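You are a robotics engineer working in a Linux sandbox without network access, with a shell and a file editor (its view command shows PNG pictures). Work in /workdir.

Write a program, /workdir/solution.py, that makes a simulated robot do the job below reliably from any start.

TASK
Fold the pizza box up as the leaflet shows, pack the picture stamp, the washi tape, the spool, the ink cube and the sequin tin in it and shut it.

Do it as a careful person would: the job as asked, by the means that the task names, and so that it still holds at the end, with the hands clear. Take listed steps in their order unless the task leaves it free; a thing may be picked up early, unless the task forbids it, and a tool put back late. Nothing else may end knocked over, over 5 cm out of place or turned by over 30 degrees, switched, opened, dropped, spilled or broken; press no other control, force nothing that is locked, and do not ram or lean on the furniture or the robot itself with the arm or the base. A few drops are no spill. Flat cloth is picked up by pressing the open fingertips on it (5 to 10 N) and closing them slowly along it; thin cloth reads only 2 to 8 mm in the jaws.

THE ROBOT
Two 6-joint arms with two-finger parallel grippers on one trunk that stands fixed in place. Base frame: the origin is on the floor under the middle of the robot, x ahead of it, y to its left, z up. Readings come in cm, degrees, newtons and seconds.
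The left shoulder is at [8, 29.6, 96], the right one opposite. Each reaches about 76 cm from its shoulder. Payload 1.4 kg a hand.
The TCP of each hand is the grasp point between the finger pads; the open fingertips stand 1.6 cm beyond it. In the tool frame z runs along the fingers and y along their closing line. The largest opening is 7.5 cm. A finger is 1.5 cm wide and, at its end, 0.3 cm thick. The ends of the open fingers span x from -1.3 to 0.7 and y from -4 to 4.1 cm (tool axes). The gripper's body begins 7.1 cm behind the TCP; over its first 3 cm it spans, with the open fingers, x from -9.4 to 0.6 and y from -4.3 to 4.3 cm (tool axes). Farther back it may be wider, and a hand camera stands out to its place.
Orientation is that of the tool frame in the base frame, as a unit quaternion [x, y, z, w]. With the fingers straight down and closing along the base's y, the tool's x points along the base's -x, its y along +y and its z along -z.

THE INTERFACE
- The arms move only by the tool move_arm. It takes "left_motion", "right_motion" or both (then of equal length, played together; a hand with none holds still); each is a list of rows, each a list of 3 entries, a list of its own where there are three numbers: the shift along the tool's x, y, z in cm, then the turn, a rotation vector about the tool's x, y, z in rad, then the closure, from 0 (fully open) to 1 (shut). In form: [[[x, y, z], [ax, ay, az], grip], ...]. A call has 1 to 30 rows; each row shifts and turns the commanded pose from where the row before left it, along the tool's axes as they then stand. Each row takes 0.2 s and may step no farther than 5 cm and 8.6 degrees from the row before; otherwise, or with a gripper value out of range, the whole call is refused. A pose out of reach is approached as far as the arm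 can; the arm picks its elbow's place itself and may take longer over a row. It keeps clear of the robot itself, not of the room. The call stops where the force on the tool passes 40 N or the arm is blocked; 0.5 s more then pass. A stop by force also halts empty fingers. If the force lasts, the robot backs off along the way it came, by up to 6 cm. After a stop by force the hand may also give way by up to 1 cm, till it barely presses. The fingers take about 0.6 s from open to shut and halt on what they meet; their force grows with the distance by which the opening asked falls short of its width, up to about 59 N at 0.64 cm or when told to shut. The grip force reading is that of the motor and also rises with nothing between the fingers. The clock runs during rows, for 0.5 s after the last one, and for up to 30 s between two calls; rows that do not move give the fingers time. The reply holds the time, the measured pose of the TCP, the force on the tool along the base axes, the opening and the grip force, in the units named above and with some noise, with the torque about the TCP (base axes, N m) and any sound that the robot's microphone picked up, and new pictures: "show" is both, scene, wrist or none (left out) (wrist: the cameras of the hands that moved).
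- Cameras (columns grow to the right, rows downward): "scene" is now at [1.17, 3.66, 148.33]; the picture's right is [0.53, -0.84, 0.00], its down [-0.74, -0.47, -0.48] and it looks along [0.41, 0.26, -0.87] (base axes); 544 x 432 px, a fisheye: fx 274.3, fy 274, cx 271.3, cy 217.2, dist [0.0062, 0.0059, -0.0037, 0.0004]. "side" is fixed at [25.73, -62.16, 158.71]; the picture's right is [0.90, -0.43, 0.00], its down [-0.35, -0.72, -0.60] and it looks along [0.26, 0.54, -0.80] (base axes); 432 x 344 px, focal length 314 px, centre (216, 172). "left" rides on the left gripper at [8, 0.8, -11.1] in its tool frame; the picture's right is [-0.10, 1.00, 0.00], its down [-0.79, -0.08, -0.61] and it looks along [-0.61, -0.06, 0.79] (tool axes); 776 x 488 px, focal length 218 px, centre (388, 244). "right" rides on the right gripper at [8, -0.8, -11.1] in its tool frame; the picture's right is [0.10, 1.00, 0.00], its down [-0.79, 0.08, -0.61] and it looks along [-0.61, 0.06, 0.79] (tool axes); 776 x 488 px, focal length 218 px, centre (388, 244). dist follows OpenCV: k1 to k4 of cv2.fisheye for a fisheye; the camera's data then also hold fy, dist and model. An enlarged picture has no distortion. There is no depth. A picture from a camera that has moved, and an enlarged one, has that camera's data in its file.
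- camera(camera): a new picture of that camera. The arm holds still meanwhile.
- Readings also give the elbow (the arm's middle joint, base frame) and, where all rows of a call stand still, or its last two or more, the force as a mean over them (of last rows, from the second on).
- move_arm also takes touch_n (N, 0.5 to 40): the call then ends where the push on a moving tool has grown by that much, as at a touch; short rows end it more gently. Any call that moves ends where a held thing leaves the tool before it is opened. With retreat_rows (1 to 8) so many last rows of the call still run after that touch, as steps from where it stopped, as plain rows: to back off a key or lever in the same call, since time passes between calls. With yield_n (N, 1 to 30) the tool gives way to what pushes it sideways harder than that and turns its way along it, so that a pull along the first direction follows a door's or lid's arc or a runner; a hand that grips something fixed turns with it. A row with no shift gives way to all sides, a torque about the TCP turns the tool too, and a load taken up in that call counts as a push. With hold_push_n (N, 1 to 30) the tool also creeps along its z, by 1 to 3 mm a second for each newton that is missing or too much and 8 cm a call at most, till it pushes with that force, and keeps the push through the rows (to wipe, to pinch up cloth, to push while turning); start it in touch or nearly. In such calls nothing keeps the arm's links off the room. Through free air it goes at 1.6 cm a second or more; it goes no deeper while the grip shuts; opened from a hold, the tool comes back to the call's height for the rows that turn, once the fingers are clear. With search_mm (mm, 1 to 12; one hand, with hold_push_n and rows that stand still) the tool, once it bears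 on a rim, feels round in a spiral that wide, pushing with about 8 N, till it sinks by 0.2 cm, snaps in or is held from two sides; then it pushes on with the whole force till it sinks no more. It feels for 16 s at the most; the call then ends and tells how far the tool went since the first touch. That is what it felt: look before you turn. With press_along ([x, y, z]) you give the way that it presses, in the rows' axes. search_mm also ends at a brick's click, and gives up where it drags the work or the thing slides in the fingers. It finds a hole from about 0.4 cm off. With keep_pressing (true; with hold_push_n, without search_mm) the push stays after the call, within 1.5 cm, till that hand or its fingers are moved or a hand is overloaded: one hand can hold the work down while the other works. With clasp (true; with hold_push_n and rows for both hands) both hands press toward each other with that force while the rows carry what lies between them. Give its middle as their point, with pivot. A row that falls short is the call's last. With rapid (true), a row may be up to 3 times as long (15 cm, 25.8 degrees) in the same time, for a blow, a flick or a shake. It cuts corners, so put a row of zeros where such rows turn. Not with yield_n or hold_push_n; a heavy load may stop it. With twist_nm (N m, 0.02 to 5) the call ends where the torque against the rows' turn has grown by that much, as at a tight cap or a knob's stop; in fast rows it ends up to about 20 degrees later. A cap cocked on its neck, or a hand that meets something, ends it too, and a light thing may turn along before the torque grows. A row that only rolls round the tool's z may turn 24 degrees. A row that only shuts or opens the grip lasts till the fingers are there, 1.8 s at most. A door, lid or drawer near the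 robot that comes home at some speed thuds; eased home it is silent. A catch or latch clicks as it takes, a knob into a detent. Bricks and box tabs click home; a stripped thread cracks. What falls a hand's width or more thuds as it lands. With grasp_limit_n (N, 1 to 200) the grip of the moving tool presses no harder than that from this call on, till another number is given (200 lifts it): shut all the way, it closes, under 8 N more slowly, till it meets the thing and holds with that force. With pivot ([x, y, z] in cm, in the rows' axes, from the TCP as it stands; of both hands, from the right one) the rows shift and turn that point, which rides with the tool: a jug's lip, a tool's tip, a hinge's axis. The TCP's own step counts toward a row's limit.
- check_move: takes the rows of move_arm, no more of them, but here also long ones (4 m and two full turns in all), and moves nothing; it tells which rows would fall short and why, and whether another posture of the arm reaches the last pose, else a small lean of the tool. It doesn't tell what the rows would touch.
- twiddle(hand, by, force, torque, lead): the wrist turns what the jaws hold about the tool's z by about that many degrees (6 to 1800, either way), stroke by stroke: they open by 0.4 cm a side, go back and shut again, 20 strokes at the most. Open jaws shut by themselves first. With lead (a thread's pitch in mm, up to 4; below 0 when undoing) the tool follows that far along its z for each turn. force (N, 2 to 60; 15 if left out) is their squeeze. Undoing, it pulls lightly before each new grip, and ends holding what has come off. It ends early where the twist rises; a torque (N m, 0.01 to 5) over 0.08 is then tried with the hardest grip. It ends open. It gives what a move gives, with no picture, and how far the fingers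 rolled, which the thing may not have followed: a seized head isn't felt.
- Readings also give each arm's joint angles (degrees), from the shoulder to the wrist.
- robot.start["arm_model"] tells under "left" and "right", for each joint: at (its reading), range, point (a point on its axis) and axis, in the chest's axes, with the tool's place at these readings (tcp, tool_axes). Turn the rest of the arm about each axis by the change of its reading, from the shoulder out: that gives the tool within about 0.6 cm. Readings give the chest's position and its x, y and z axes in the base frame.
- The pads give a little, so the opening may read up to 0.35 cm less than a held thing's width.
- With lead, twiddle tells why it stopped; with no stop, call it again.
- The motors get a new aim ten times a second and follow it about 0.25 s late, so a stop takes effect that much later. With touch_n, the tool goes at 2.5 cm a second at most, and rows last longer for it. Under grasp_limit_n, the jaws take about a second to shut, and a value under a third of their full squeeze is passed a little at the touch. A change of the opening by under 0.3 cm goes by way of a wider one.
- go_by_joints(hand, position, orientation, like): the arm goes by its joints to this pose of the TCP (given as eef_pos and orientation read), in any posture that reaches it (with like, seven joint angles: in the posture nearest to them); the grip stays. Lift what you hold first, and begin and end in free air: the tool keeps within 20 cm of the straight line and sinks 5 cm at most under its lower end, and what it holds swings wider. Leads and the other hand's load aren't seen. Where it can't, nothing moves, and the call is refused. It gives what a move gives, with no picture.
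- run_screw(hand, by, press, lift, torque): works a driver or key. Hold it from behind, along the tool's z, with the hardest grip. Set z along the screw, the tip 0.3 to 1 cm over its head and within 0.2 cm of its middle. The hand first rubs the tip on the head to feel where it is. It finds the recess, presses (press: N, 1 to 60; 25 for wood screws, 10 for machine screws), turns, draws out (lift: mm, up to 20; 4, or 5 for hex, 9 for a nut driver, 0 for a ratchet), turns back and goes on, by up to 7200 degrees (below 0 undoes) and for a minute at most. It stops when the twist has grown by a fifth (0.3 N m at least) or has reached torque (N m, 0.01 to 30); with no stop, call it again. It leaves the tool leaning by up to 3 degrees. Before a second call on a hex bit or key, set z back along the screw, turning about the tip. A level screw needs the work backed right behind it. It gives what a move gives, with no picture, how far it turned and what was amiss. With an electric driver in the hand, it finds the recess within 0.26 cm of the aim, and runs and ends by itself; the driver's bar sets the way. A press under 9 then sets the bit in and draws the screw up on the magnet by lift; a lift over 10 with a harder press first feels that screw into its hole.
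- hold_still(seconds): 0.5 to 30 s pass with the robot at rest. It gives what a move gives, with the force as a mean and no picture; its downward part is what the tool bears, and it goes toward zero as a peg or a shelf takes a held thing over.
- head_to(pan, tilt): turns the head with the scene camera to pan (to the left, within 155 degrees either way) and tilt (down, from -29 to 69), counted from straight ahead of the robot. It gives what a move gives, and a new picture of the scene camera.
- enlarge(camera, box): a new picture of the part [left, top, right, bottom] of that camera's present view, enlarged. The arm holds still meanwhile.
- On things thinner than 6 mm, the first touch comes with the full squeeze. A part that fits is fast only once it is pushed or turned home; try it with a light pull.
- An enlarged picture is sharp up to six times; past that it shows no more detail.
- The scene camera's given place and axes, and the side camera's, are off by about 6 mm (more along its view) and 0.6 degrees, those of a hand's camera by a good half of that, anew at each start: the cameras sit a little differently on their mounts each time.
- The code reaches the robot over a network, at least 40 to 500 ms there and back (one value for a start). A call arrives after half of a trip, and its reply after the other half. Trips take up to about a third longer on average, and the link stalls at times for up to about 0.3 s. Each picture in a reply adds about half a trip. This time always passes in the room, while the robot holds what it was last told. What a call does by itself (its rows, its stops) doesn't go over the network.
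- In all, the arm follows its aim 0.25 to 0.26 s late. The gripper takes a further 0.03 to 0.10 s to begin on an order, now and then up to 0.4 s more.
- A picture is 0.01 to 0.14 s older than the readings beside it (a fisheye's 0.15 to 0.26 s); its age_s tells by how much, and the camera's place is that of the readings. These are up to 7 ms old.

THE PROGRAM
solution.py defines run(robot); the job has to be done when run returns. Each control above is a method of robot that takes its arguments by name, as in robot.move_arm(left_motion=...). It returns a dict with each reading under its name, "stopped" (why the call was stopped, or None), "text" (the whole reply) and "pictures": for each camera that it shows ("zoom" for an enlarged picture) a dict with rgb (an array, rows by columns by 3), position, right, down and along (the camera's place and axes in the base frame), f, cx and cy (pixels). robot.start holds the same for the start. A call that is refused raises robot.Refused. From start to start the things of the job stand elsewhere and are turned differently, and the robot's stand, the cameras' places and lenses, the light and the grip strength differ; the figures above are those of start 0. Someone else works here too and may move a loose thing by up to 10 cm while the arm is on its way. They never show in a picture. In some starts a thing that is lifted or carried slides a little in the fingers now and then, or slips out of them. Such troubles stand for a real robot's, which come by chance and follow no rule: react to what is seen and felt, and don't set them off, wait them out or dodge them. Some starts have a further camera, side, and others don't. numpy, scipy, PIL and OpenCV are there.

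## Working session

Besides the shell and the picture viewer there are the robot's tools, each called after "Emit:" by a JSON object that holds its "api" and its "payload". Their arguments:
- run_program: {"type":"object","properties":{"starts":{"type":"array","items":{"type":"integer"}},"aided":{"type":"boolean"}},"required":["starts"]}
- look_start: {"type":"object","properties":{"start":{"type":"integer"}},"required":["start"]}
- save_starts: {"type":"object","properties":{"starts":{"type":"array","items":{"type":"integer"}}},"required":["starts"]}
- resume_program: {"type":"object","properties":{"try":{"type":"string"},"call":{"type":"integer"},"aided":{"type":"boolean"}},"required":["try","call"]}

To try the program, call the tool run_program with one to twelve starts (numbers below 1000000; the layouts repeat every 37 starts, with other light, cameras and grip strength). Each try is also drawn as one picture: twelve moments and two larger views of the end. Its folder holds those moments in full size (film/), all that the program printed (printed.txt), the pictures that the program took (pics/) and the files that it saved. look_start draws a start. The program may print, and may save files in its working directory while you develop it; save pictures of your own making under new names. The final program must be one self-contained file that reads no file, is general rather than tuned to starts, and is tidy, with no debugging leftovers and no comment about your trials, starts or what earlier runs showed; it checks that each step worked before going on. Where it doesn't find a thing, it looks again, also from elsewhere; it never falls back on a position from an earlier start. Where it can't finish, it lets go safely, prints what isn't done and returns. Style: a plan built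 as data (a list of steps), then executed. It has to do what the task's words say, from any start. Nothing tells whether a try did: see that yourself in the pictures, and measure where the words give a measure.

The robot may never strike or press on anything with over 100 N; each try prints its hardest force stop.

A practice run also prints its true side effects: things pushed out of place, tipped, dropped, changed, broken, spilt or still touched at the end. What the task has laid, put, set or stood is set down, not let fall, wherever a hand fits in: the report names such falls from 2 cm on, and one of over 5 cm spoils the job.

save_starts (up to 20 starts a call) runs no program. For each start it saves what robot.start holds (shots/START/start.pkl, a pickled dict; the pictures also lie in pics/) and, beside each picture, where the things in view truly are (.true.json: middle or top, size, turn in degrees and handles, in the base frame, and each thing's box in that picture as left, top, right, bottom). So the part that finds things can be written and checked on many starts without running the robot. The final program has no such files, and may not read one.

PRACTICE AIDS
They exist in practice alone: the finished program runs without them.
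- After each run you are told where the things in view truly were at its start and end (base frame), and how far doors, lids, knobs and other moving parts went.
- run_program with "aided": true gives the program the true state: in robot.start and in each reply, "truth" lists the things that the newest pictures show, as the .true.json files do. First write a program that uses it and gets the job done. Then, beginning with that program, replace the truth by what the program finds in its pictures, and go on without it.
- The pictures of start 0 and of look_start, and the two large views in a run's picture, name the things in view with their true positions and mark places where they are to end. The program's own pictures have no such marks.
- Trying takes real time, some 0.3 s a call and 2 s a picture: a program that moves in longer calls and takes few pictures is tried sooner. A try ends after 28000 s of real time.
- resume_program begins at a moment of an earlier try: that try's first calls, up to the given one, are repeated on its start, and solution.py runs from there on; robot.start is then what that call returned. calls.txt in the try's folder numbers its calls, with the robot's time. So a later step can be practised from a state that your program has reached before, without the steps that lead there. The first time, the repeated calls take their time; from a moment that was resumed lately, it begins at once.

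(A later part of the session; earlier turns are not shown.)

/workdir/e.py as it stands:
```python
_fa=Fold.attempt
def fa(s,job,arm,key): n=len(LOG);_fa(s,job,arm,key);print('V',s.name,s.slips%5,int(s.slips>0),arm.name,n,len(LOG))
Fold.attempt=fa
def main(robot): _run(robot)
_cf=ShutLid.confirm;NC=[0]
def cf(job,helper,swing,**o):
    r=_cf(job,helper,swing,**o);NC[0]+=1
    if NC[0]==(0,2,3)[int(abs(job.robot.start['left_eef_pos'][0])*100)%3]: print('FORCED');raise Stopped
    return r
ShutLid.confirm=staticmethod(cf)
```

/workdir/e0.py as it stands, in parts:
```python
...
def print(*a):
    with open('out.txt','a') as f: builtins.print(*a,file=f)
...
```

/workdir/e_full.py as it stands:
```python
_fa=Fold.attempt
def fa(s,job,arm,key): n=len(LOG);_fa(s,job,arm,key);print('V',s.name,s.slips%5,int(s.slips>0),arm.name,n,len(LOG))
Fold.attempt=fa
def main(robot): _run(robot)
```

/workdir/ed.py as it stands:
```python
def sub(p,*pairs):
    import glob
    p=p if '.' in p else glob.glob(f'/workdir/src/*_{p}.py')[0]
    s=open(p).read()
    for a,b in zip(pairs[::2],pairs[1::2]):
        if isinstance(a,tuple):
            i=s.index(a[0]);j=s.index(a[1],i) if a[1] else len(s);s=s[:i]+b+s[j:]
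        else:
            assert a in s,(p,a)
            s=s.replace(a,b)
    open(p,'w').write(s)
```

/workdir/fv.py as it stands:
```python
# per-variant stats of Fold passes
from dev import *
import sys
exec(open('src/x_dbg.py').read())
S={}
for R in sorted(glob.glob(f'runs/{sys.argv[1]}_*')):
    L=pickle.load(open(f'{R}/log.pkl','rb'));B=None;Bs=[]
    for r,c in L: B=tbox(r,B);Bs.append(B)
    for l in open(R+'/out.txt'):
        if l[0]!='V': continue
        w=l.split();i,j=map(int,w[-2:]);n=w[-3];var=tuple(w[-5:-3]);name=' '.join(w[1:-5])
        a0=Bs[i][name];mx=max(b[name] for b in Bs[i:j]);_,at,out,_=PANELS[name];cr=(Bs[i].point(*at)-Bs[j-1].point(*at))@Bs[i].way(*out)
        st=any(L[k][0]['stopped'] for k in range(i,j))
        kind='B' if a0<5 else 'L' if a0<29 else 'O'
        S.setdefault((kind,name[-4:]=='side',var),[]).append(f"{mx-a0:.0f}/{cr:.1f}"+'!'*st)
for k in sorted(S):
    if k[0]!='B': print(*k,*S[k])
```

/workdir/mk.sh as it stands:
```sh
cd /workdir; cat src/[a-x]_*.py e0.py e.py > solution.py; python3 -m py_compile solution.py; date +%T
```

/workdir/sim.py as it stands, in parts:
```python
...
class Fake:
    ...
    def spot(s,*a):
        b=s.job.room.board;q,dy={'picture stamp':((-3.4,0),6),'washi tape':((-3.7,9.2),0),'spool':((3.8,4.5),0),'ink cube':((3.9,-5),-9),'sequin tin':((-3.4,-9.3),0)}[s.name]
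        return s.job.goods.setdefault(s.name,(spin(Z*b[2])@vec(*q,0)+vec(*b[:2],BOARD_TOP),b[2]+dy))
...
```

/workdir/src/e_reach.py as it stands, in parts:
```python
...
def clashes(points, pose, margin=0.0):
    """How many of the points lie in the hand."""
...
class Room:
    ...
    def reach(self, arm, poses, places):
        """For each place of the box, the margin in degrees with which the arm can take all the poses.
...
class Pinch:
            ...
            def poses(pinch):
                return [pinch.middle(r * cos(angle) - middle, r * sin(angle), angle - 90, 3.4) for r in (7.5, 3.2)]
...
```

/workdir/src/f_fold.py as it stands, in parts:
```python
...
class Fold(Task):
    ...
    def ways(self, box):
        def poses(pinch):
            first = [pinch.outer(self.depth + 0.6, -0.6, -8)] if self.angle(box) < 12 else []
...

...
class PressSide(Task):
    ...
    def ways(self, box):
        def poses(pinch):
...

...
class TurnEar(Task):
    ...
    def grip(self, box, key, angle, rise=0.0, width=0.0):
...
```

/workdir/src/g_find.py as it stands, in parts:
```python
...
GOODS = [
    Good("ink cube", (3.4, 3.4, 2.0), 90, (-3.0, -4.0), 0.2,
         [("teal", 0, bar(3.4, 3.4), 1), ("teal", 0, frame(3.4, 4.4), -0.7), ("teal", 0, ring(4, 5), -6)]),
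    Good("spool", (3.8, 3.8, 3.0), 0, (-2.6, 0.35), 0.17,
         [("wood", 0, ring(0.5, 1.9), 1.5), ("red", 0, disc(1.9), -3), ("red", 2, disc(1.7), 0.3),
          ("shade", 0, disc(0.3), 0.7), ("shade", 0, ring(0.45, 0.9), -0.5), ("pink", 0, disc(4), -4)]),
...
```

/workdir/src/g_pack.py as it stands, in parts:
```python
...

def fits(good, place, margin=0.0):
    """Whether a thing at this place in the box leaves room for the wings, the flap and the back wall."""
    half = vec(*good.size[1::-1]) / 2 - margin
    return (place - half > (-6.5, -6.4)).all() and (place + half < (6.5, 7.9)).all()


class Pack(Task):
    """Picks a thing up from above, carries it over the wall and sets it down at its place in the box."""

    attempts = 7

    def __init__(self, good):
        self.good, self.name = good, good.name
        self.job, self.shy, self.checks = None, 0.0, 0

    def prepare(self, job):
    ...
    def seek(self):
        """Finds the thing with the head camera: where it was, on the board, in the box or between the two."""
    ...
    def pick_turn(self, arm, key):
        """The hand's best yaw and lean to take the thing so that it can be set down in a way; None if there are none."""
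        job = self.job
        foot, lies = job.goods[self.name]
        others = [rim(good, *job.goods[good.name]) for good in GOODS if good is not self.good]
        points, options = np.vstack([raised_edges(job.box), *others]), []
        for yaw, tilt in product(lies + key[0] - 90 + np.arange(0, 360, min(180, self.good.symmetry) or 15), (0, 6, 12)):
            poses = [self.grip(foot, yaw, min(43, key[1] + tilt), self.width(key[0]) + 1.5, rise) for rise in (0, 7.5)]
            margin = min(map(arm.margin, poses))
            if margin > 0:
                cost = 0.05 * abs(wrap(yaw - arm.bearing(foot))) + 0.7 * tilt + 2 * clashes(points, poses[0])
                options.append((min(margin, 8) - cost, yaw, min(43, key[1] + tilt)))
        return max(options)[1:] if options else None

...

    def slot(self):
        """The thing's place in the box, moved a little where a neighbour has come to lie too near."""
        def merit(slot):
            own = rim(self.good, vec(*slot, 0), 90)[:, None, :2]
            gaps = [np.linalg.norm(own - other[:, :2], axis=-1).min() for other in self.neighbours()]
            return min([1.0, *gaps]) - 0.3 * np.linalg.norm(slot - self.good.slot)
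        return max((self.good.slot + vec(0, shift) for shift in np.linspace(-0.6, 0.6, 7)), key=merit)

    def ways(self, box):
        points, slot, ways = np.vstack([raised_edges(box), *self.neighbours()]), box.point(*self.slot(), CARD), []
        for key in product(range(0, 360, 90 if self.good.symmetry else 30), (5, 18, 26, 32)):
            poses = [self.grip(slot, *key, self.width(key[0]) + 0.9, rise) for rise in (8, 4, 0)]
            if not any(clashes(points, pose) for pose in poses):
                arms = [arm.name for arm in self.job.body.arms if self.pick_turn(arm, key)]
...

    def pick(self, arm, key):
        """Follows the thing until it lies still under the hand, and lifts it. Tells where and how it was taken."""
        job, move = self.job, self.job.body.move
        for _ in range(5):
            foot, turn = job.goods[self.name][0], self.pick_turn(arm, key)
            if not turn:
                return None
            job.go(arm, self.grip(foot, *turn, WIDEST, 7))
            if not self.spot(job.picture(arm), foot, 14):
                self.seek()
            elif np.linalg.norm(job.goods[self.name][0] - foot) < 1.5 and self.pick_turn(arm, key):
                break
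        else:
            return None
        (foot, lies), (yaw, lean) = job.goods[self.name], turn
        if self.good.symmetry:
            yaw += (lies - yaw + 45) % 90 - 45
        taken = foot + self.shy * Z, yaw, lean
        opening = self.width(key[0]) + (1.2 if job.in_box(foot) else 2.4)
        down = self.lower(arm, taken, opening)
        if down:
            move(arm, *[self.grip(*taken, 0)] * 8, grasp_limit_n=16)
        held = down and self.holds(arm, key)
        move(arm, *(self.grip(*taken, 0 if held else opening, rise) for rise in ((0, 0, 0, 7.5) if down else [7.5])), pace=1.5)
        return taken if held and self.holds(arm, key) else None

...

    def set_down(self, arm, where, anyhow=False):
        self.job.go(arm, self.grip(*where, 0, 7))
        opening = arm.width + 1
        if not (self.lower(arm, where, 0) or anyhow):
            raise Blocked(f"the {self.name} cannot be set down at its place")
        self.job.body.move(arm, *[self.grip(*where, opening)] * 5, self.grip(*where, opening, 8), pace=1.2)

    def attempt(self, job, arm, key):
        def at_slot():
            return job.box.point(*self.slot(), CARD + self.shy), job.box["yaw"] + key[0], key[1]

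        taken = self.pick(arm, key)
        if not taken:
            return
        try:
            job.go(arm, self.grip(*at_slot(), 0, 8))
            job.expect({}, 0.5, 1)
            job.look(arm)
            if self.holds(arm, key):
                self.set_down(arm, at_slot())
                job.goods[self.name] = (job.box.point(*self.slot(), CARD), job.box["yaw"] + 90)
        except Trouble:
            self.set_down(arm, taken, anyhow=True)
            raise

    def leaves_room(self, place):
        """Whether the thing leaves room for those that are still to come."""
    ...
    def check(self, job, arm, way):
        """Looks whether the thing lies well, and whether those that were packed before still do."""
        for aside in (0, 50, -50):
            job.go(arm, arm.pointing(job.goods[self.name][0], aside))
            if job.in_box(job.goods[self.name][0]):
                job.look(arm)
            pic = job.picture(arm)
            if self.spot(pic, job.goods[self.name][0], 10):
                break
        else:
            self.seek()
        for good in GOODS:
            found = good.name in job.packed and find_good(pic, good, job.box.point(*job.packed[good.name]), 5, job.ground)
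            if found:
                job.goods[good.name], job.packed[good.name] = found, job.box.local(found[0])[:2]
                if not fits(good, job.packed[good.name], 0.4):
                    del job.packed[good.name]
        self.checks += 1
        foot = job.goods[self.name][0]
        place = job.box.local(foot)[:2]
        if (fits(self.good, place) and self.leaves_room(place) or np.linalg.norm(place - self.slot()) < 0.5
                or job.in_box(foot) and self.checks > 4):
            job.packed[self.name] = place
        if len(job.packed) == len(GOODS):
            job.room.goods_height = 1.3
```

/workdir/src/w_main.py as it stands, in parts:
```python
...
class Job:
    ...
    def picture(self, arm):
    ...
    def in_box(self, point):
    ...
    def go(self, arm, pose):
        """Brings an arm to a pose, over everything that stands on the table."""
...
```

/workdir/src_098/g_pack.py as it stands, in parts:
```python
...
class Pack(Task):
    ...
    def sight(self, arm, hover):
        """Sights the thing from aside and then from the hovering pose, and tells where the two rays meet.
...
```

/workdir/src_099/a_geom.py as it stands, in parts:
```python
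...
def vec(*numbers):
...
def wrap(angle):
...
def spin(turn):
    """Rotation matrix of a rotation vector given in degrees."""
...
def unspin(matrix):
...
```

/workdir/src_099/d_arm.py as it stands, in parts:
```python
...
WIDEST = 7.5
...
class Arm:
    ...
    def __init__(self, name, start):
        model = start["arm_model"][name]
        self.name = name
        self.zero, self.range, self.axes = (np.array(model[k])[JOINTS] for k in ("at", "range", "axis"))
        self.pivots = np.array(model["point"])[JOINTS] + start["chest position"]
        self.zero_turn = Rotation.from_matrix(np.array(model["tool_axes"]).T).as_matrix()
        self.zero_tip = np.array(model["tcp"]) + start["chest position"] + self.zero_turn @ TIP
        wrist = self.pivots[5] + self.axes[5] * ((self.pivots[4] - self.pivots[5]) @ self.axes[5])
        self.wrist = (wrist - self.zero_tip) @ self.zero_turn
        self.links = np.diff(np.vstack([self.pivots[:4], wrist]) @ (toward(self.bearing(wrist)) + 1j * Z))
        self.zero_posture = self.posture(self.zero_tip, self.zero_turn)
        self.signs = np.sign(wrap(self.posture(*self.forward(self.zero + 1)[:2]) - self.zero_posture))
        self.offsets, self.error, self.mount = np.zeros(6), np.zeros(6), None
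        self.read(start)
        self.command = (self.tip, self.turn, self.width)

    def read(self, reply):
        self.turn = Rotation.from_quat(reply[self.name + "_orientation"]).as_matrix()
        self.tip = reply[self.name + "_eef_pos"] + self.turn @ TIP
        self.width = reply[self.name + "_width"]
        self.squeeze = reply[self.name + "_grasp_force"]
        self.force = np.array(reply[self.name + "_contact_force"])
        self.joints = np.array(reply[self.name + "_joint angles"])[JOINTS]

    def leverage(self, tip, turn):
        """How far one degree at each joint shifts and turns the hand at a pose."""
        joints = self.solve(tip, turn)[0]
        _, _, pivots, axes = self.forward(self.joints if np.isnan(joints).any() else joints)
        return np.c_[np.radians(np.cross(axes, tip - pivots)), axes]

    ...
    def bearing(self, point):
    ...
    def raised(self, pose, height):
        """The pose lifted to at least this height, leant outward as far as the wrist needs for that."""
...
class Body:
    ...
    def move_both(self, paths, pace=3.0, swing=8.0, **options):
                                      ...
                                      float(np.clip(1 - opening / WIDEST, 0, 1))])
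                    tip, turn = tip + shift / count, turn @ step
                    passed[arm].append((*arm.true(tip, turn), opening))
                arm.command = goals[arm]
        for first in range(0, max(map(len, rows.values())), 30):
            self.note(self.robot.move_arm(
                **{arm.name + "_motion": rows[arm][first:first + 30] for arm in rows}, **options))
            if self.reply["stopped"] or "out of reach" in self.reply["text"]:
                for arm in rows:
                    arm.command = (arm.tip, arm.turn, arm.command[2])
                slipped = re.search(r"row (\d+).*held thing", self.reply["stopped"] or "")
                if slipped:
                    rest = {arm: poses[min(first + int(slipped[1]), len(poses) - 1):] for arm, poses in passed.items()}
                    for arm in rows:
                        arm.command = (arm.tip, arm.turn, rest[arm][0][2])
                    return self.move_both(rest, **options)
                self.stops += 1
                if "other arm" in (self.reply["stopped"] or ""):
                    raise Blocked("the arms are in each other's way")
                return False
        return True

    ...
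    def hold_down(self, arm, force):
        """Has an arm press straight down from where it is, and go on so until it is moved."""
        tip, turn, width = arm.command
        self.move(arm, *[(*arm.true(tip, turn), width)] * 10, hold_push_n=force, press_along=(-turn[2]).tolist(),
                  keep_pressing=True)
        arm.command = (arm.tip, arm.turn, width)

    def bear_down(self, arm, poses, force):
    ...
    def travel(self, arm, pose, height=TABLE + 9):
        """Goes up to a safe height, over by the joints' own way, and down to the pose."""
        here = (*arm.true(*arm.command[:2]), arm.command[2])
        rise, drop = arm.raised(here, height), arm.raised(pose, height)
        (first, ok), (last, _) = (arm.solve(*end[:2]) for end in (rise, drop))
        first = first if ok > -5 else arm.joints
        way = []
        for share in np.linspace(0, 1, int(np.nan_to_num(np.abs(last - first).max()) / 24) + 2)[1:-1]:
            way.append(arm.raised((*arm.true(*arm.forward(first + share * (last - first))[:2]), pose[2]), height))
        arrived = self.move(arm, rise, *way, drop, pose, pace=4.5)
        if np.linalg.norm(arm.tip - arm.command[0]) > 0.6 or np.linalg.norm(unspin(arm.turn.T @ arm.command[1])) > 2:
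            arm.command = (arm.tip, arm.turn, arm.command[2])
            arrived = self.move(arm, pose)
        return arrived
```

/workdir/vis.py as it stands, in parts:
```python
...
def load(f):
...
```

```bash
cd /workdir && cat src/h_lid.py; grep -c FORCED runs/100*/out.txt | tr '\n' ' '; python3 fv.py 100 | tail -12
```

```text
# The lid.


def swung(box, swing):
    """The box with its lid swung up from the table by this angle, shared out as the two creases take it."""
    lid = np.interp(swing, (12, 50, 100, 190), (0, 10, 10, 100))
    return box.but({"back": swing - lid, "lid": lid})


def swing_of(box):
    return box["back"] + box["lid"]


class LiftLid(Task):
    """Lifts the lid and the back wall off the table by a wing, which pivots between the fingertips."""

    name = "back wall"
    HIGHEST = 54

    def done(self, job):
        return swing_of(job.box) > 8

    def grip(self, box, key, swing, z=0.0, width=0.0):
        hand, flip, pitch = key
        tip = swung(box, swing).point(7.69 if hand == "right" else -7.69, 25, 2.6, "lid")
        return tip + Z * z, Pinch(box, f"{hand} wing", 0, flip, pitch, 0).upright, width

    def ways(self, box):
        ways, now = [], swing_of(box)
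        for key in product(("right", "left"), (1, -1), (0, 12, 25, 35)):
            poses = [self.grip(box, key, now, 6, WIDEST), *(self.grip(box, key, s) for s in (now, 30, self.HIGHEST))]
            if not clashes(raised_edges(swung(box, self.HIGHEST), f"{key[0]} wing"), poses[-1]):
                ways.append(Way(key, poses, 0.1 * key[2]))
        return steadied(ways, clamps(box, (0, 22, 36)))

    def attempt(self, job, arm, key):
        box, body, now, rest = job.box, job.body, swing_of(job.box), 20
        body.move(arm, self.grip(box, key, now, 4, 3), self.grip(box, key, now, 0, 3), grasp_limit_n=200)
        body.move(arm, *[self.grip(box, key, now)] * 8, grasp_limit_n=9)
        body.move(arm, *(self.grip(box, key, swing) for swing in np.linspace(now, self.HIGHEST, 7)), pace=0.8)
        body.wait(8)
        body.move(arm, *(self.grip(box, key, swing) for swing in np.linspace(self.HIGHEST, rest, 6)), pace=1)
        body.move(arm, *[self.grip(box, key, rest, 0, 2.5)] * 4, self.grip(box, key, rest, 6, 2.5))
        job.expect({"back": rest - 4, "lid": 0})


class ShutLid(Task):
    """Slips the fingers under the lid's end and swings it over, while the other hand holds the front wall.

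    Then one finger keeps the lid down and the other backs the box, and the hand at the front tucks the flap in.
    """

    name = "lid"
    attempts = 5

    def __init__(self):
        self.rest = None

    def done(self, job):
        return swing_of(job.box) > 168 and job.box["flap"] > 80

    @staticmethod
    def sprung(box):
        """Whether the lid was bent over before and has sprung back."""
        return box["lid"] > 25

    @staticmethod
    def righting(box, pinch, back, gap=0.0):
        """The pose that has pushed the back wall this far by the foot of a bent lid."""
        x, z = pinch.place(box.but({"back": back}).point(0, 15.8, -0.2, "lid"))
        return pinch.inner(x + gap, z + gap, -30, 3.5)

    def reaching(self, box, pinch):
        """The poses that bring the fingers behind the lid, wherever it rests."""
        if self.sprung(box):
            return [self.righting(box, pinch, box["back"], gap) for gap in (6, 2, 0.5)]
        if swing_of(box) > 55:
            x, z = pinch.place(box.point(0, 26.5, 0, "lid"))
            return [pinch.middle(x + gap, z + gap, -42, 0) for gap in (5, 2, 0.5)]
        x, z = pinch.place(box.point(0, 30.07, 0, "lid"))
        return [pinch.middle(*at, -42, 0) for at in ((x + 2.5, z + 6), (x + 2, max(0.3, z - 6)), (x - 1.5, max(0.3, z - 6)))]

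    @staticmethod
    def behind(box, pinch, swing):
        """The pose that has pushed the lid this far."""
        if swing < 62:
            x, z = pinch.place(swung(box, swing).point(0, 30.07, 0, "lid"))
            return pinch.middle(x - 3.5 * cos(62) + 0.3, z - 3.5 * sin(62), -42, 0)
        return pinch.middle(*pinch.place(swung(box, swing).point(0, 26.5, -0.2, "lid")), -42, 0)

    @staticmethod
    def rise(swing):
        """How far above the hinge the rear hand's finger meets the lid."""
        return -5.8 * sin(swing) / cos(swing)

    @staticmethod
    def backing(pinch, rise, gap=-0.6):
        """The pose with one fingertip on the lid and the other behind the back wall."""
        return pinch.outer(CARD / 2 + gap, 0.5 + rise, -37)

    @staticmethod
    def tucking(box, pinch, swing, flap, gap=0.0):
        x, z = pinch.place(swung(box, swing).but({"flap": flap}).point(0, 32.5, -0.3 - gap, "flap"))
        return pinch.middle(x, z, -35, 0)

    @staticmethod
    def stopping(pinch):
        return pinch.outer(0.15, 4.1, -45, 2.3)

    @staticmethod
    def watching(pinch):
        return pinch.middle(7, 12, -35, WIDEST)

    def ways(self, box):
        def poses(pinch):
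            return [*self.reaching(box, pinch)[:2], *(self.behind(box, pinch, swing) for swing in (60, 90)),
                    *(self.backing(pinch, rise) for rise in (11, 0))]

        rests = []
        for rest in clamps(box, (0, 22, 36)):
            if rest.key[:2] == ("front", 0):
                pinch = Pinch(box, *rest.key)
                rests.append(rest._replace(poses=[*rest.poses, self.stopping(pinch), self.watching(pinch),
                                                  self.tucking(box, pinch, 171, 105)]))
        return steadied(pinch_ways(box, "back", (0,), poses, NAMES), rests, 5)

    def approach(self, job, arm, way, rest):
        self.rest, helper = rest.key, job.other(arm)
        if not self.sprung(job.box):
            return super().approach(job, arm, way, rest)
        for hand, pose in ((helper, self.watching(Pinch(job.box, *rest.key))), (arm, job.in_room(way.poses[0]))):
            job.go(hand, pose)
            job.look(hand, views=[None])

    def attempt(self, job, arm, key):
        helper, rest = job.other(arm), self.rest
        try:
            self.tuck(job, arm, helper, rest, *self.swing_over(job, arm, key, helper, rest))
        except Stopped:
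            job.expect({"back": 20, "lid": 0}, 3, 6)
        tip, turn = arm.pose()
        away = Pinch(job.box, "back", *key).out
        job.body.move(arm, *((tip + up * Z + out * away, turn, WIDEST) for up, out in ((1.5, 1), (5, 13))), pace=1)
        job.body.move(helper, self.watching(Pinch(job.box, *rest)), pace=1)
        job.expect({"back": 55, "lid": 55, "flap": 65})
        job.expect({"back": 88, "lid": 90, "flap": 90})

    @staticmethod
    def confirm(job, helper, swing, **others):
        """The lid's swing as the front hand sees it."""
        job.expect({"back": 88, "lid": swing - 88, **others})
        if not job.look(helper, views=[None]) or abs(swing_of(job.box) - swing) > 16:
            raise Stopped
        return swing_of(job.box)

    def swing_over(self, job, arm, key, helper, rest):
        """Brings the lid down to ajar. Tells the rear hand's crease and rise."""
        box, move = job.box, job.body.move
        back, front = Pinch(box, "back", *key), Pinch(box, *rest)
        if self.sprung(box):
            move(helper, front.outer(3, 4.3, -45, 2.3), self.stopping(front), pace=0.8)
            move(arm, *self.reaching(box, back)[1:],
                 *(self.righting(box, back, angle) for angle in np.linspace(box["back"], 90, 6)), pace=0.5)
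        else:
            swings = np.linspace(swing_of(box) + 5, max(90, swing_of(box)), 9)
            move(arm, *self.reaching(box, back)[1:], *(self.behind(box, back, swing) for swing in swings), pace=0.9)
            job.resting = None
            move(helper, *(front.outer(0.15, *pose) for pose in ((3.2, 0, 1.3), (3.6, -4, 3.4), (4.1, -32, 3.4))),
                 self.stopping(front), pace=0.4)
            move(arm, self.backing(back, 11, 0.5), self.backing(back, 6, 1.4), pace=0.6)
        if not move(arm, self.backing(back, 3.6, 1.4), self.backing(back, 3.4, 0.5), pace=0.6):
            raise Stopped
        rise = 3.4 + 0.85 * (self.rise(150) - self.rise(self.confirm(job, helper, 143)))
        move(arm, self.backing(back, rise, 0.5), self.backing(back, rise, -1), pace=0.4)
        return back, rise

    def tuck(self, job, arm, helper, rest, back, rise):
        """Pushes the flap in till its edge is seen to clear the front wall, and draws it down behind that."""
        body, front = job.body, Pinch(job.box, *rest)
        body.move(helper, front.outer(4.5, 4.5, -45, 2.3), front.middle(4.5, 10, -35, 0))
        swing = self.confirm(job, helper, 155)
        box, front, sunk = job.box, Pinch(job.box, *rest), self.rise(swing) - rise
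        body.move(helper, self.tucking(box, front, swing, box["flap"], 2))
        body.move(helper, *(self.tucking(box, front, swing, flap) for flap in np.linspace(box["flap"], 106, 5)), pace=0.5)
        tip, turn, _ = self.tucking(box, front, 159, 110)
        body.move_both({arm: [self.backing(back, self.rise(157) - sunk)], helper: [(tip, turn, 0)]}, pace=0.4)
        for _ in range(5):
            self.confirm(job, helper, 160, flap=98)
            x, z = Pinch(job.box, *rest).place(job.box.point(0, 34.25, 0, "flap"))
            if x < -1:
                break
            rise = min(6 - z, max(0, z + 2.2 - front.place(tip)[1]))
            tip = tip - front.out * min(1, 0.9 * (x + 1.6)) + Z * np.clip(rise, -1, 1)
            body.move(helper, (tip, turn, 0), pace=0.3)
        else:
            raise Stopped
        tip = tip - Z * (z - 4)
        body.move_both({arm: [self.backing(back, self.rise(167) - sunk)], helper: [(tip, turn, 0)]}, pace=0.4)
        for rise in self.rise(168) - sunk - np.arange(0, 1.5, 0.25):
            if not body.move(arm, self.backing(back, rise)) or arm.force[2] > 8:
                break
        tip = tip + 2.5 * front.out + 0.3 * Z
        body.move_both({arm: [self.backing(back, rise - 0.3)], helper: [(tip, turn, 0)]}, pace=0.5)
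        body.move(helper, front.middle(2, 9, -35, 0))
        self.confirm(job, helper, 172, flap=95)
        if job.box["flap"] < 80:
            raise Stopped
        body.move(helper, front.middle(-2.8, 9.5, -35, 0), *[front.middle(-2.8, 5.1, -35, 0)] * 8 * PAUSE, pace=0.7)

    def check(self, job, arm, way):
        job.look(job.other(arm))


class PressRidge(Task):
    """Presses on the front wall, so that its tabs end at the bottom of their slots."""

    name = "front wall"

    def __init__(self):
        self.pressed = False

    def done(self, job):
        if swing_of(job.box) < 155:
            raise Trouble("the lid has sprung open again")
        return self.pressed

    @staticmethod
    def over(box, key, z):
        yaw, lean = key
        return box.point(0, -8.4, z + 0.4 * sin(lean)), hand_turn(box["yaw"] + yaw, lean, box["yaw"] + yaw), WIDEST

    def ways(self, box):
        return [Way(key, [self.over(box, key, z) for z in (12, 5, 0.8)], 0.2 * key[1]) for key in product((90, -90), (0, 12))]

    def attempt(self, job, arm, key):
        box, body = job.box, job.body
        body.move(arm, self.over(box, key, 8), self.over(box, key, 5.9), pace=1)
        body.bear_down(arm, [self.over(box, key, z) for z in np.arange(5.7, 3.3, -0.3)], -20 * Z)
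        body.wait(10)
        body.move(arm, self.over(box, key, 7), pace=0.5)
        self.pressed = True
runs/100_start10/out.txt:1 runs/100_start16/out.txt:1 runs/100_start17/out.txt:1 runs/100_start21/out.txt:1 runs/100_start22/out.txt:0 runs/100_start24/out.txt:1 runs/100_start25/out.txt:0 runs/100_start26/out.txt:0 runs/100_start27/out.txt:0 runs/100_start34/out.txt:0 runs/100_start35/out.txt:1 runs/100_start9/out.txt:1 L True ('1', '1') 37/0.0 43/0.1 20/0.1 11/-0.0 45/0.0 32/0.4 20/0.1 43/0.5 38/0.3 27/0.2 21/0.0 36/0.2 19/0.1 20/0.7 25/0.2 33/0.4 33/0.6 31/0.6 24/0.1 30/0.2 24/0.4 22/0.5! 39/0.0 46/-0.1 44/0.1 39/0.7 32/0.7 27/0.5 42/0.0 29/0.7!
L True ('2', '1') 27/0.2 41/0.0 59/0.0 43/-0.1 41/-0.1 10/0.0 20/0.4 30/0.5 47/0.1 35/0.2 40/0.4 47/0.0
L True ('3', '1') 28/0.3 15/0.1 2/0.3!
L True ('4', '1') 25/0.2 10/0.0 26/1.6
O False ('0', '0') 110/0.1 78/-0.0 94/0.1 91/0.0 73/0.0 90/0.1 89/0.0 115/0.4 80/0.1 112/0.5 77/0.0 89/0.9 94/0.5 71/0.1 103/0.1 82/-0.1 93/0.0 72/0.2 111/0.4 81/0.0 78/0.0 112/0.0 67/0.0 117/0.0 121/0.1 72/0.2
O False ('1', '1') 78/1.2 92/0.0 86/0.2 120/0.1 115/0.1 36/2.0 106/0.1 78/0.0 96/0.1 83/0.0 81/0.0 69/0.1 90/0.1 91/-0.1 88/0.2 94/0.0 66/0.1 113/0.1 77/0.0 118/0.3 119/0.0 115/0.1
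O True ('0', '0') 92/0.3 39/1.2 79/0.3 81/0.0 93/-0.0 35/0.4 21/1.6! 82/0.5 79/0.4
O True ('0', '1') 30/0.1 30/1.4 34/0.7 26/1.5
O True ('1', '1') 99/0.1 31/0.2 87/0.2 46/0.5! 76/0.3 44/0.4 96/0.1 25/0.9 50/0.3 92/0.0 85/0.3 97/0.0 98/0.2 98/0.1
O True ('2', '1') 37/0.9 84/-0.0 91/3.1! 56/0.1 90/0.0 57/0.0 90/2.2! 22/0.7 23/1.0 96/0.1 59/0.0 87/0.1 54/0.1 92/2.3! 96/0.0 32/0.7
O True ('3', '1') 14/0.7 21/0.9 41/0.1 81/0.5 29/1.0
O True ('4', '1') 18/1.0! 24/0.6 30/1.0
```

```bash
cd /workdir && cp -r src src_100 && grep -n "arm.command = \|\.command" src/*.py | grep -v d_arm; cat > p.py <<'E'
from ed import sub
sub('arm',
'''        self.read(start)
        self.command = (self.tip, self.turn, self.width)
''','''        self.read(start)
        self.command, self.unsure = (self.tip, self.turn, self.width), 0.3

    def halted(self, width):
        """Notes that the robot has put the commanded pose about where the hand is."""
        self.command, self.unsure = (self.tip, self.turn, width), 4.0

    def align(self):
        """Draws the noted command toward the reading of the free hand. Tells whether that has changed it much."""
        tip, turn, width = self.command
        shift, turning = self.tip - tip, unspin(turn.T @ self.turn)
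        size = max(np.linalg.norm(shift), np.linalg.norm(turning) / 3)
        self.unsure = 1.0 if size > 1.1 else (self.unsure + 0.01) / (self.unsure + 1)
        self.command = (tip + self.unsure * shift, turn @ spin(self.unsure * turning), width)
        return self.unsure * size > 0.4
''',
'''                for arm in rows:
                    arm.command = (arm.tip, arm.turn, arm.command[2])
''','''                for arm in rows:
                    arm.halted(arm.command[2])
''',
"arm.command = (arm.tip, arm.turn, rest[arm][0][2])","arm.halted(rest[arm][0][2])",
'''        arm.command = (arm.tip, arm.turn, width)
''','''        arm.halted(width)
''',
('''        if np.linalg.norm(arm.tip - arm.command[0]) > 0.6''',None),
'''        return self.move(arm, pose) if arrived and arm.align() else arrived


''')
sub('pack',
('def fits(','class Pack'),
'''def half_size(good):
    """Half the extent of a packed thing, along the box's x and y."""
    return vec(*good.size[1::-1]) / 2


def fits(good, place, low=(-6.5, -6.4), high=(6.5, 8.9)):
    """Whether a thing at this place in the box leaves room for the wings, the flap and the back wall."""
    return ((place - half_size(good) > low) & (place + half_size(good) < high)).all(-1)


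''',
'''        self.job, self.shy, self.checks = None, 0.0, 0
''','''        self.job, self.shy, self.checks, self.laid = None, 0.0, 0, False
''',
'''                cost = 0.05 * abs(wrap(yaw - arm.bearing(foot))) + 0.7 * tilt + 2 * clashes(points, poses[0])
''','''                hits = clashes(points, poses[0]) + clashes(points, (*poses[0][:2], self.width(key[0]) - 0.6))
                cost = 0.05 * abs(wrap(yaw - arm.bearing(foot))) + 0.7 * tilt + 2 * hits
''',
('    def slot(self):','    def ways('),
'''    def slot(self):
        """The thing's place in the box, or the next best where a neighbour has come to lie too near."""
        places = self.good.slot + 0.3 * np.array(list(product(range(-32, 33), repeat=2)))
        places = places[fits(self.good, places, (-5.6, -6.1), (5.6, 7.6))]
        merit = -0.35 * np.linalg.norm(places - self.good.slot, axis=1) ** 0.5
        for other in GOODS:
            if other is not self.good:
                gaps = abs(places - self.job.packed.get(other.name, other.slot)) - half_size(other) - half_size(self.good)
                gap = (gaps - (0.7, 0)).max(1)
                merit += np.minimum(gap, 0.9) if other.name in self.job.packed else 0.2 * np.minimum(gap, 0.5)
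        return places[merit.argmax()]

''',
('    def pick(self','    def set_down'),
'''    def sight(self, arm, key):
        """Comes down over the thing, and sees it from two heights, whose parallax tells how far down it truly lies.

        Tells its foot and the hand's yaw and lean for it; None if it has moved or is out of reach.
        """
        job, feet, slopes = self.job, [], []
        for rise in (16, 7.5):
            foot, turn = job.goods[self.name][0], self.pick_turn(arm, key)
            if not turn:
                return None
            job.go(arm, arm.raised(self.grip(foot, *turn, WIDEST), foot[2] + rise))
            pic = job.picture(arm)
            if not self.spot(pic, foot, 14):
                return self.seek()
            feet.append(job.goods[self.name][0])
            line = feet[-1] + self.good.size[2] * Z - pic["position"]
            slopes.append(line / -line[2])
        if np.linalg.norm(feet[1] - feet[0]) > 1.5:
            return None
        (yaw, lean), parallax = turn, slopes[1] - slopes[0]
        if self.good.symmetry:
            yaw += (job.goods[self.name][1] - yaw + 45) % 90 - 45
        deeper = np.clip((feet[0] - feet[1]) @ parallax / (parallax @ parallax + 0.08), -1.0, 0.3)
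        return feet[1] + (deeper - self.shy) * slopes[1], yaw, lean

    def pick(self, arm, key):
        """Follows the thing until it lies still under the hand, and lifts it. Tells where and how it was taken."""
        move, taken = self.job.body.move, next(filter(None, (self.sight(arm, key) for _ in range(4))), None)
        if not taken:
            return None
        opening = self.width(key[0]) + (1.2 if self.job.in_box(taken[0]) else 2.4)
        down = self.lower(arm, taken, opening, 0.55)
        if down:
            move(arm, *[self.grip(*taken, 0)] * 8, grasp_limit_n=16)
        else:
            self.shy = min(0.6, self.shy + 0.3)
        held = down and self.holds(arm, key, 0.19 + 0.04 * self.checks)
        move(arm, *(self.grip(*taken, 0 if held else opening, rise) for rise in ((0, 0, 0, 7.5) if down else [7.5])), pace=1.5)
        return taken if held and self.holds(arm, key) else None

    def holds(self, arm, key, slack=0.5):
        return abs(arm.width - self.width(key[0]) + 0.1) < slack

    def lower(self, arm, where, width, lag):
        """Brings the fingertips down to a foot. Tells whether they got there, or have come to rest on something."""
        down = self.job.body.move(arm, *(self.grip(*where, width, rise) for rise in (4, 1, 0.4, 0, 0, 0)), pace=1)
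        return down and arm.tip[2] < arm.command[0][2] + lag

''',
"self.lower(arm, where, 0) or","self.lower(arm, where, 0, 1.0) or",
'''            return
        try:
''','''            return
        self.laid = False
        try:
''',
'''job.box["yaw"] + 90)
        except''','''job.box["yaw"] + 90)
                self.laid = True
        except''',
"fits(good, job.packed[good.name], 0.4)","fits(good, job.packed[good.name], (-6.9, -6.8), (6.9, 9.3))",
'''        if (fits(self.good, place) and self.leaves_room(place) or np.linalg.norm(place - self.slot()) < 0.5
                or job.in_box(foot) and self.checks > 4):
''','''        well = fits(self.good, place) and self.leaves_room(place) or np.linalg.norm(place - self.slot()) < 0.5
        if self.laid and well or job.in_box(foot) and self.checks > 4:
''')
E
python3 p.py && cp e_full.py e.py && cat >> e.py <<'E'
_si=Pack.sight
def si(s,arm,key):
    r=_si(s,arm,key);print(' sight',arm.name[0],r and ((r[0]-s.job.goods[s.name][0]).round(1),round(r[2])));return r
Pack.sight=si
E
sh mk.sh && cat sim.py && python3 sim.py 8 14 | tail -8
```

```text
src/f_fold.py:136:            width, asked = arm.width + span(after) - span(before), arm.command[2]
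src/f_fold.py:201:        opening = min(arm.command[2], 6.9)
src/g_pack.py:134:        if down and arm.tip[2] < arm.command[0][2] + 0.6:
src/w_main.py:88:                back = back or (*arm.true(*arm.command[:2]), arm.command[2])
src/x_dbg.py:22:    print(tag,(arm.tip-arm.command[0]).round(1),arm.force.round(0),arm.width,b.reply[arm.name+'_grasp_force'],tr(b.reply),b.reply['stopped'] or '',*[l for l in b.reply['text'].split('\n') if 'sound' in l or 'click' in l or 'heard' in l])
04:07:49
from dev import *
import dev,sys
from multiprocessing import Pool
cv2.setNumThreads(1)
G=vars(dev)
exec(open('src/x_dbg.py').read(),G);exec(open('e0.py').read(),G)
exec('def tboard'+open('e0_old.py').read().split('def tboard')[1].split('def calib')[0])
NEAR=[33,33,28,18,28,38,23,33,23,33,33,18,28,28,23,28,33,33,28,28,18,23,28,33,23,33,28,23,18,28,23,23,23,23,18,18,28]
SV=pickle.load(open('runs/033_start14/survey.pkl','rb'))
class Fake:
    class Refused(Exception): pass
    def __init__(s,n):
        s.start=pickle.load(open(f'shots/{n}/start.pkl','rb'));s.start['truth']=list(truth(n).values())
        s.arms={a:Arm(a,s.start) for a in('left','right')};s.r=dict(s.start,stopped=None,text='');s.clock=0;s.bad=0;s.held=0
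    def move_arm(s,**k):
        json.dumps(k);r=s.r=dict(s.r)
        for n,a in s.arms.items():
            rows=k.get(n+'_motion')
            if not rows: continue
            p=np.array(r[n+'_eef_pos']);R=Rotation.from_quat(r[n+'_orientation']).as_matrix();worst=99
            for sh,tu,g in rows:
                assert np.linalg.norm(sh)<=5.0 and np.degrees(np.linalg.norm(tu))<=8.6,(sh,tu)
                p=p+R@sh;R=R@spin(np.degrees(tu));j,m=a.solve(p+R@TIP,R)
                if m<worst: worst=m;w=(p.round(0),j.round(0))
            if worst<-14 and V: print('   margin',n,worst.round(0),*w)
            s.bad+=worst<-14
            r[n+'_eef_pos']=p;r[n+'_orientation']=Rotation.from_matrix(R).as_quat();r[n+'_width']=max(7.5*(1-g),s.held,6.9*(k.get('grasp_limit_n')==18))
            if m>-50: r[n+'_joint angles']=np.insert(j,2,0)
        s.clock+=.2*len(rows or [0]*len(k.get('left_motion',[])))+.8
        return r
    def hold_still(s,seconds): return s.r
    def camera(s,camera): return dict(s.r,pictures={camera:s.start['pictures'][camera]})
    def head_to(s,**k): json.dumps(k);return dict(s.r,pictures={'scene':SV['scene']})
    def enlarge(s,**k): json.dumps(k);return dict(s.r,pictures={'zoom':SV['zoom']})
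SMOKE=sys.argv[1:]==['smoke']
def look(job,arm,views=0): job.robot.r.clock+=.5;job.spans={};return True
_look=Job.look;Job.look=look
_seat=RollIn.seat
def seat(s,body,*a): body.clicks=2;_seat(s,body,*a)
RollIn.seat=seat
_at=Pack.attempt
def at(s,job,arm,key):
    if V: print(s.name,arm.name,key)
    job.robot.r.held=s.width(key[0]);_at(s,job,arm,key);job.robot.r.held=0
Pack.attempt=at
V=len(sys.argv)==2;G['print']=print
Body.note=G['_note']
def one(n):
    out=[];t=time.time();T=truth(n)
    if not V: G['print']=lambda *a:out.append(' '.join(map(str,a)))
    def survey(job):
        job.box=truebox(n);job.room=Room(NEAR[n]+.5,NEAR[n]+35.5,tboard(T))
        for a in job.body.arms: a.mount=np.zeros(3)
    def spot(s,*a):
        b=s.job.room.board;q,dy={'picture stamp':((-3.4,0),6),'washi tape':((-3.7,9.2),0),'spool':((3.8,4.5),0),'ink cube':((3.9,-5),-9),'sequin tin':((-3.4,-9.3),0)}[s.name]
        return s.job.goods.setdefault(s.name,(spin(Z*b[2])@vec(*q,0)+vec(*b[:2],BOARD_TOP),b[2]+dy))
    Job.survey=survey;Pack.spot=spot
    f=Fake(n);G['_run'](G['Counted'](f))
    print(n,f'cpu {time.time()-t:.0f} clock {f.clock:.0f} bad {f.bad}',''.join('|' if o[:4]=='done' else o[6]+('p' if 'press' in o else 'c') if o[:5]=='shift' else '' if o[:4]=='room' else ' '+o[11:50] for o in out),flush=True)
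if SMOKE:
    G['find_mount']=lambda *a:np.zeros(3)
    job=Job(G['Counted'](Fake(14)));job.survey()
    for g in GOODS: Pack(g).prepare(job)
    job.body.right.read(job.robot.start);_look(job,job.body.right);_look(job,job.body.right)
elif __name__=='__main__': Pool(2).map(one,list(map(int,sys.argv[1:])) or range(37),1)
14 cpu 51 clock 1347 bad 0 ||lc||||||||||
8 cpu 55 clock 1347 bad 0 ||lc|||rc|||||||
```

```bash
cd /workdir && cat > p.py <<'E'
from ed import sub
sub('arm','''            arm.read(reply)
''','''            arm.read(reply)
            arm.unsure += 0.5 * bool(reply["stopped"])
''')
E
python3 p.py && sh mk.sh && python3 sim.py 8 14 | tail -3; python3 -c "
import pickle
L=pickle.load(open('runs/100_start9/log.pkl','rb'));print(all('stopped' in r for r,c in L))"
```

```text
04:08:54
14 cpu 50 clock 1347 bad 0 ||lc||||||||||
8 cpu 54 clock 1347 bad 0 ||lc|||rc|||||||
True
```

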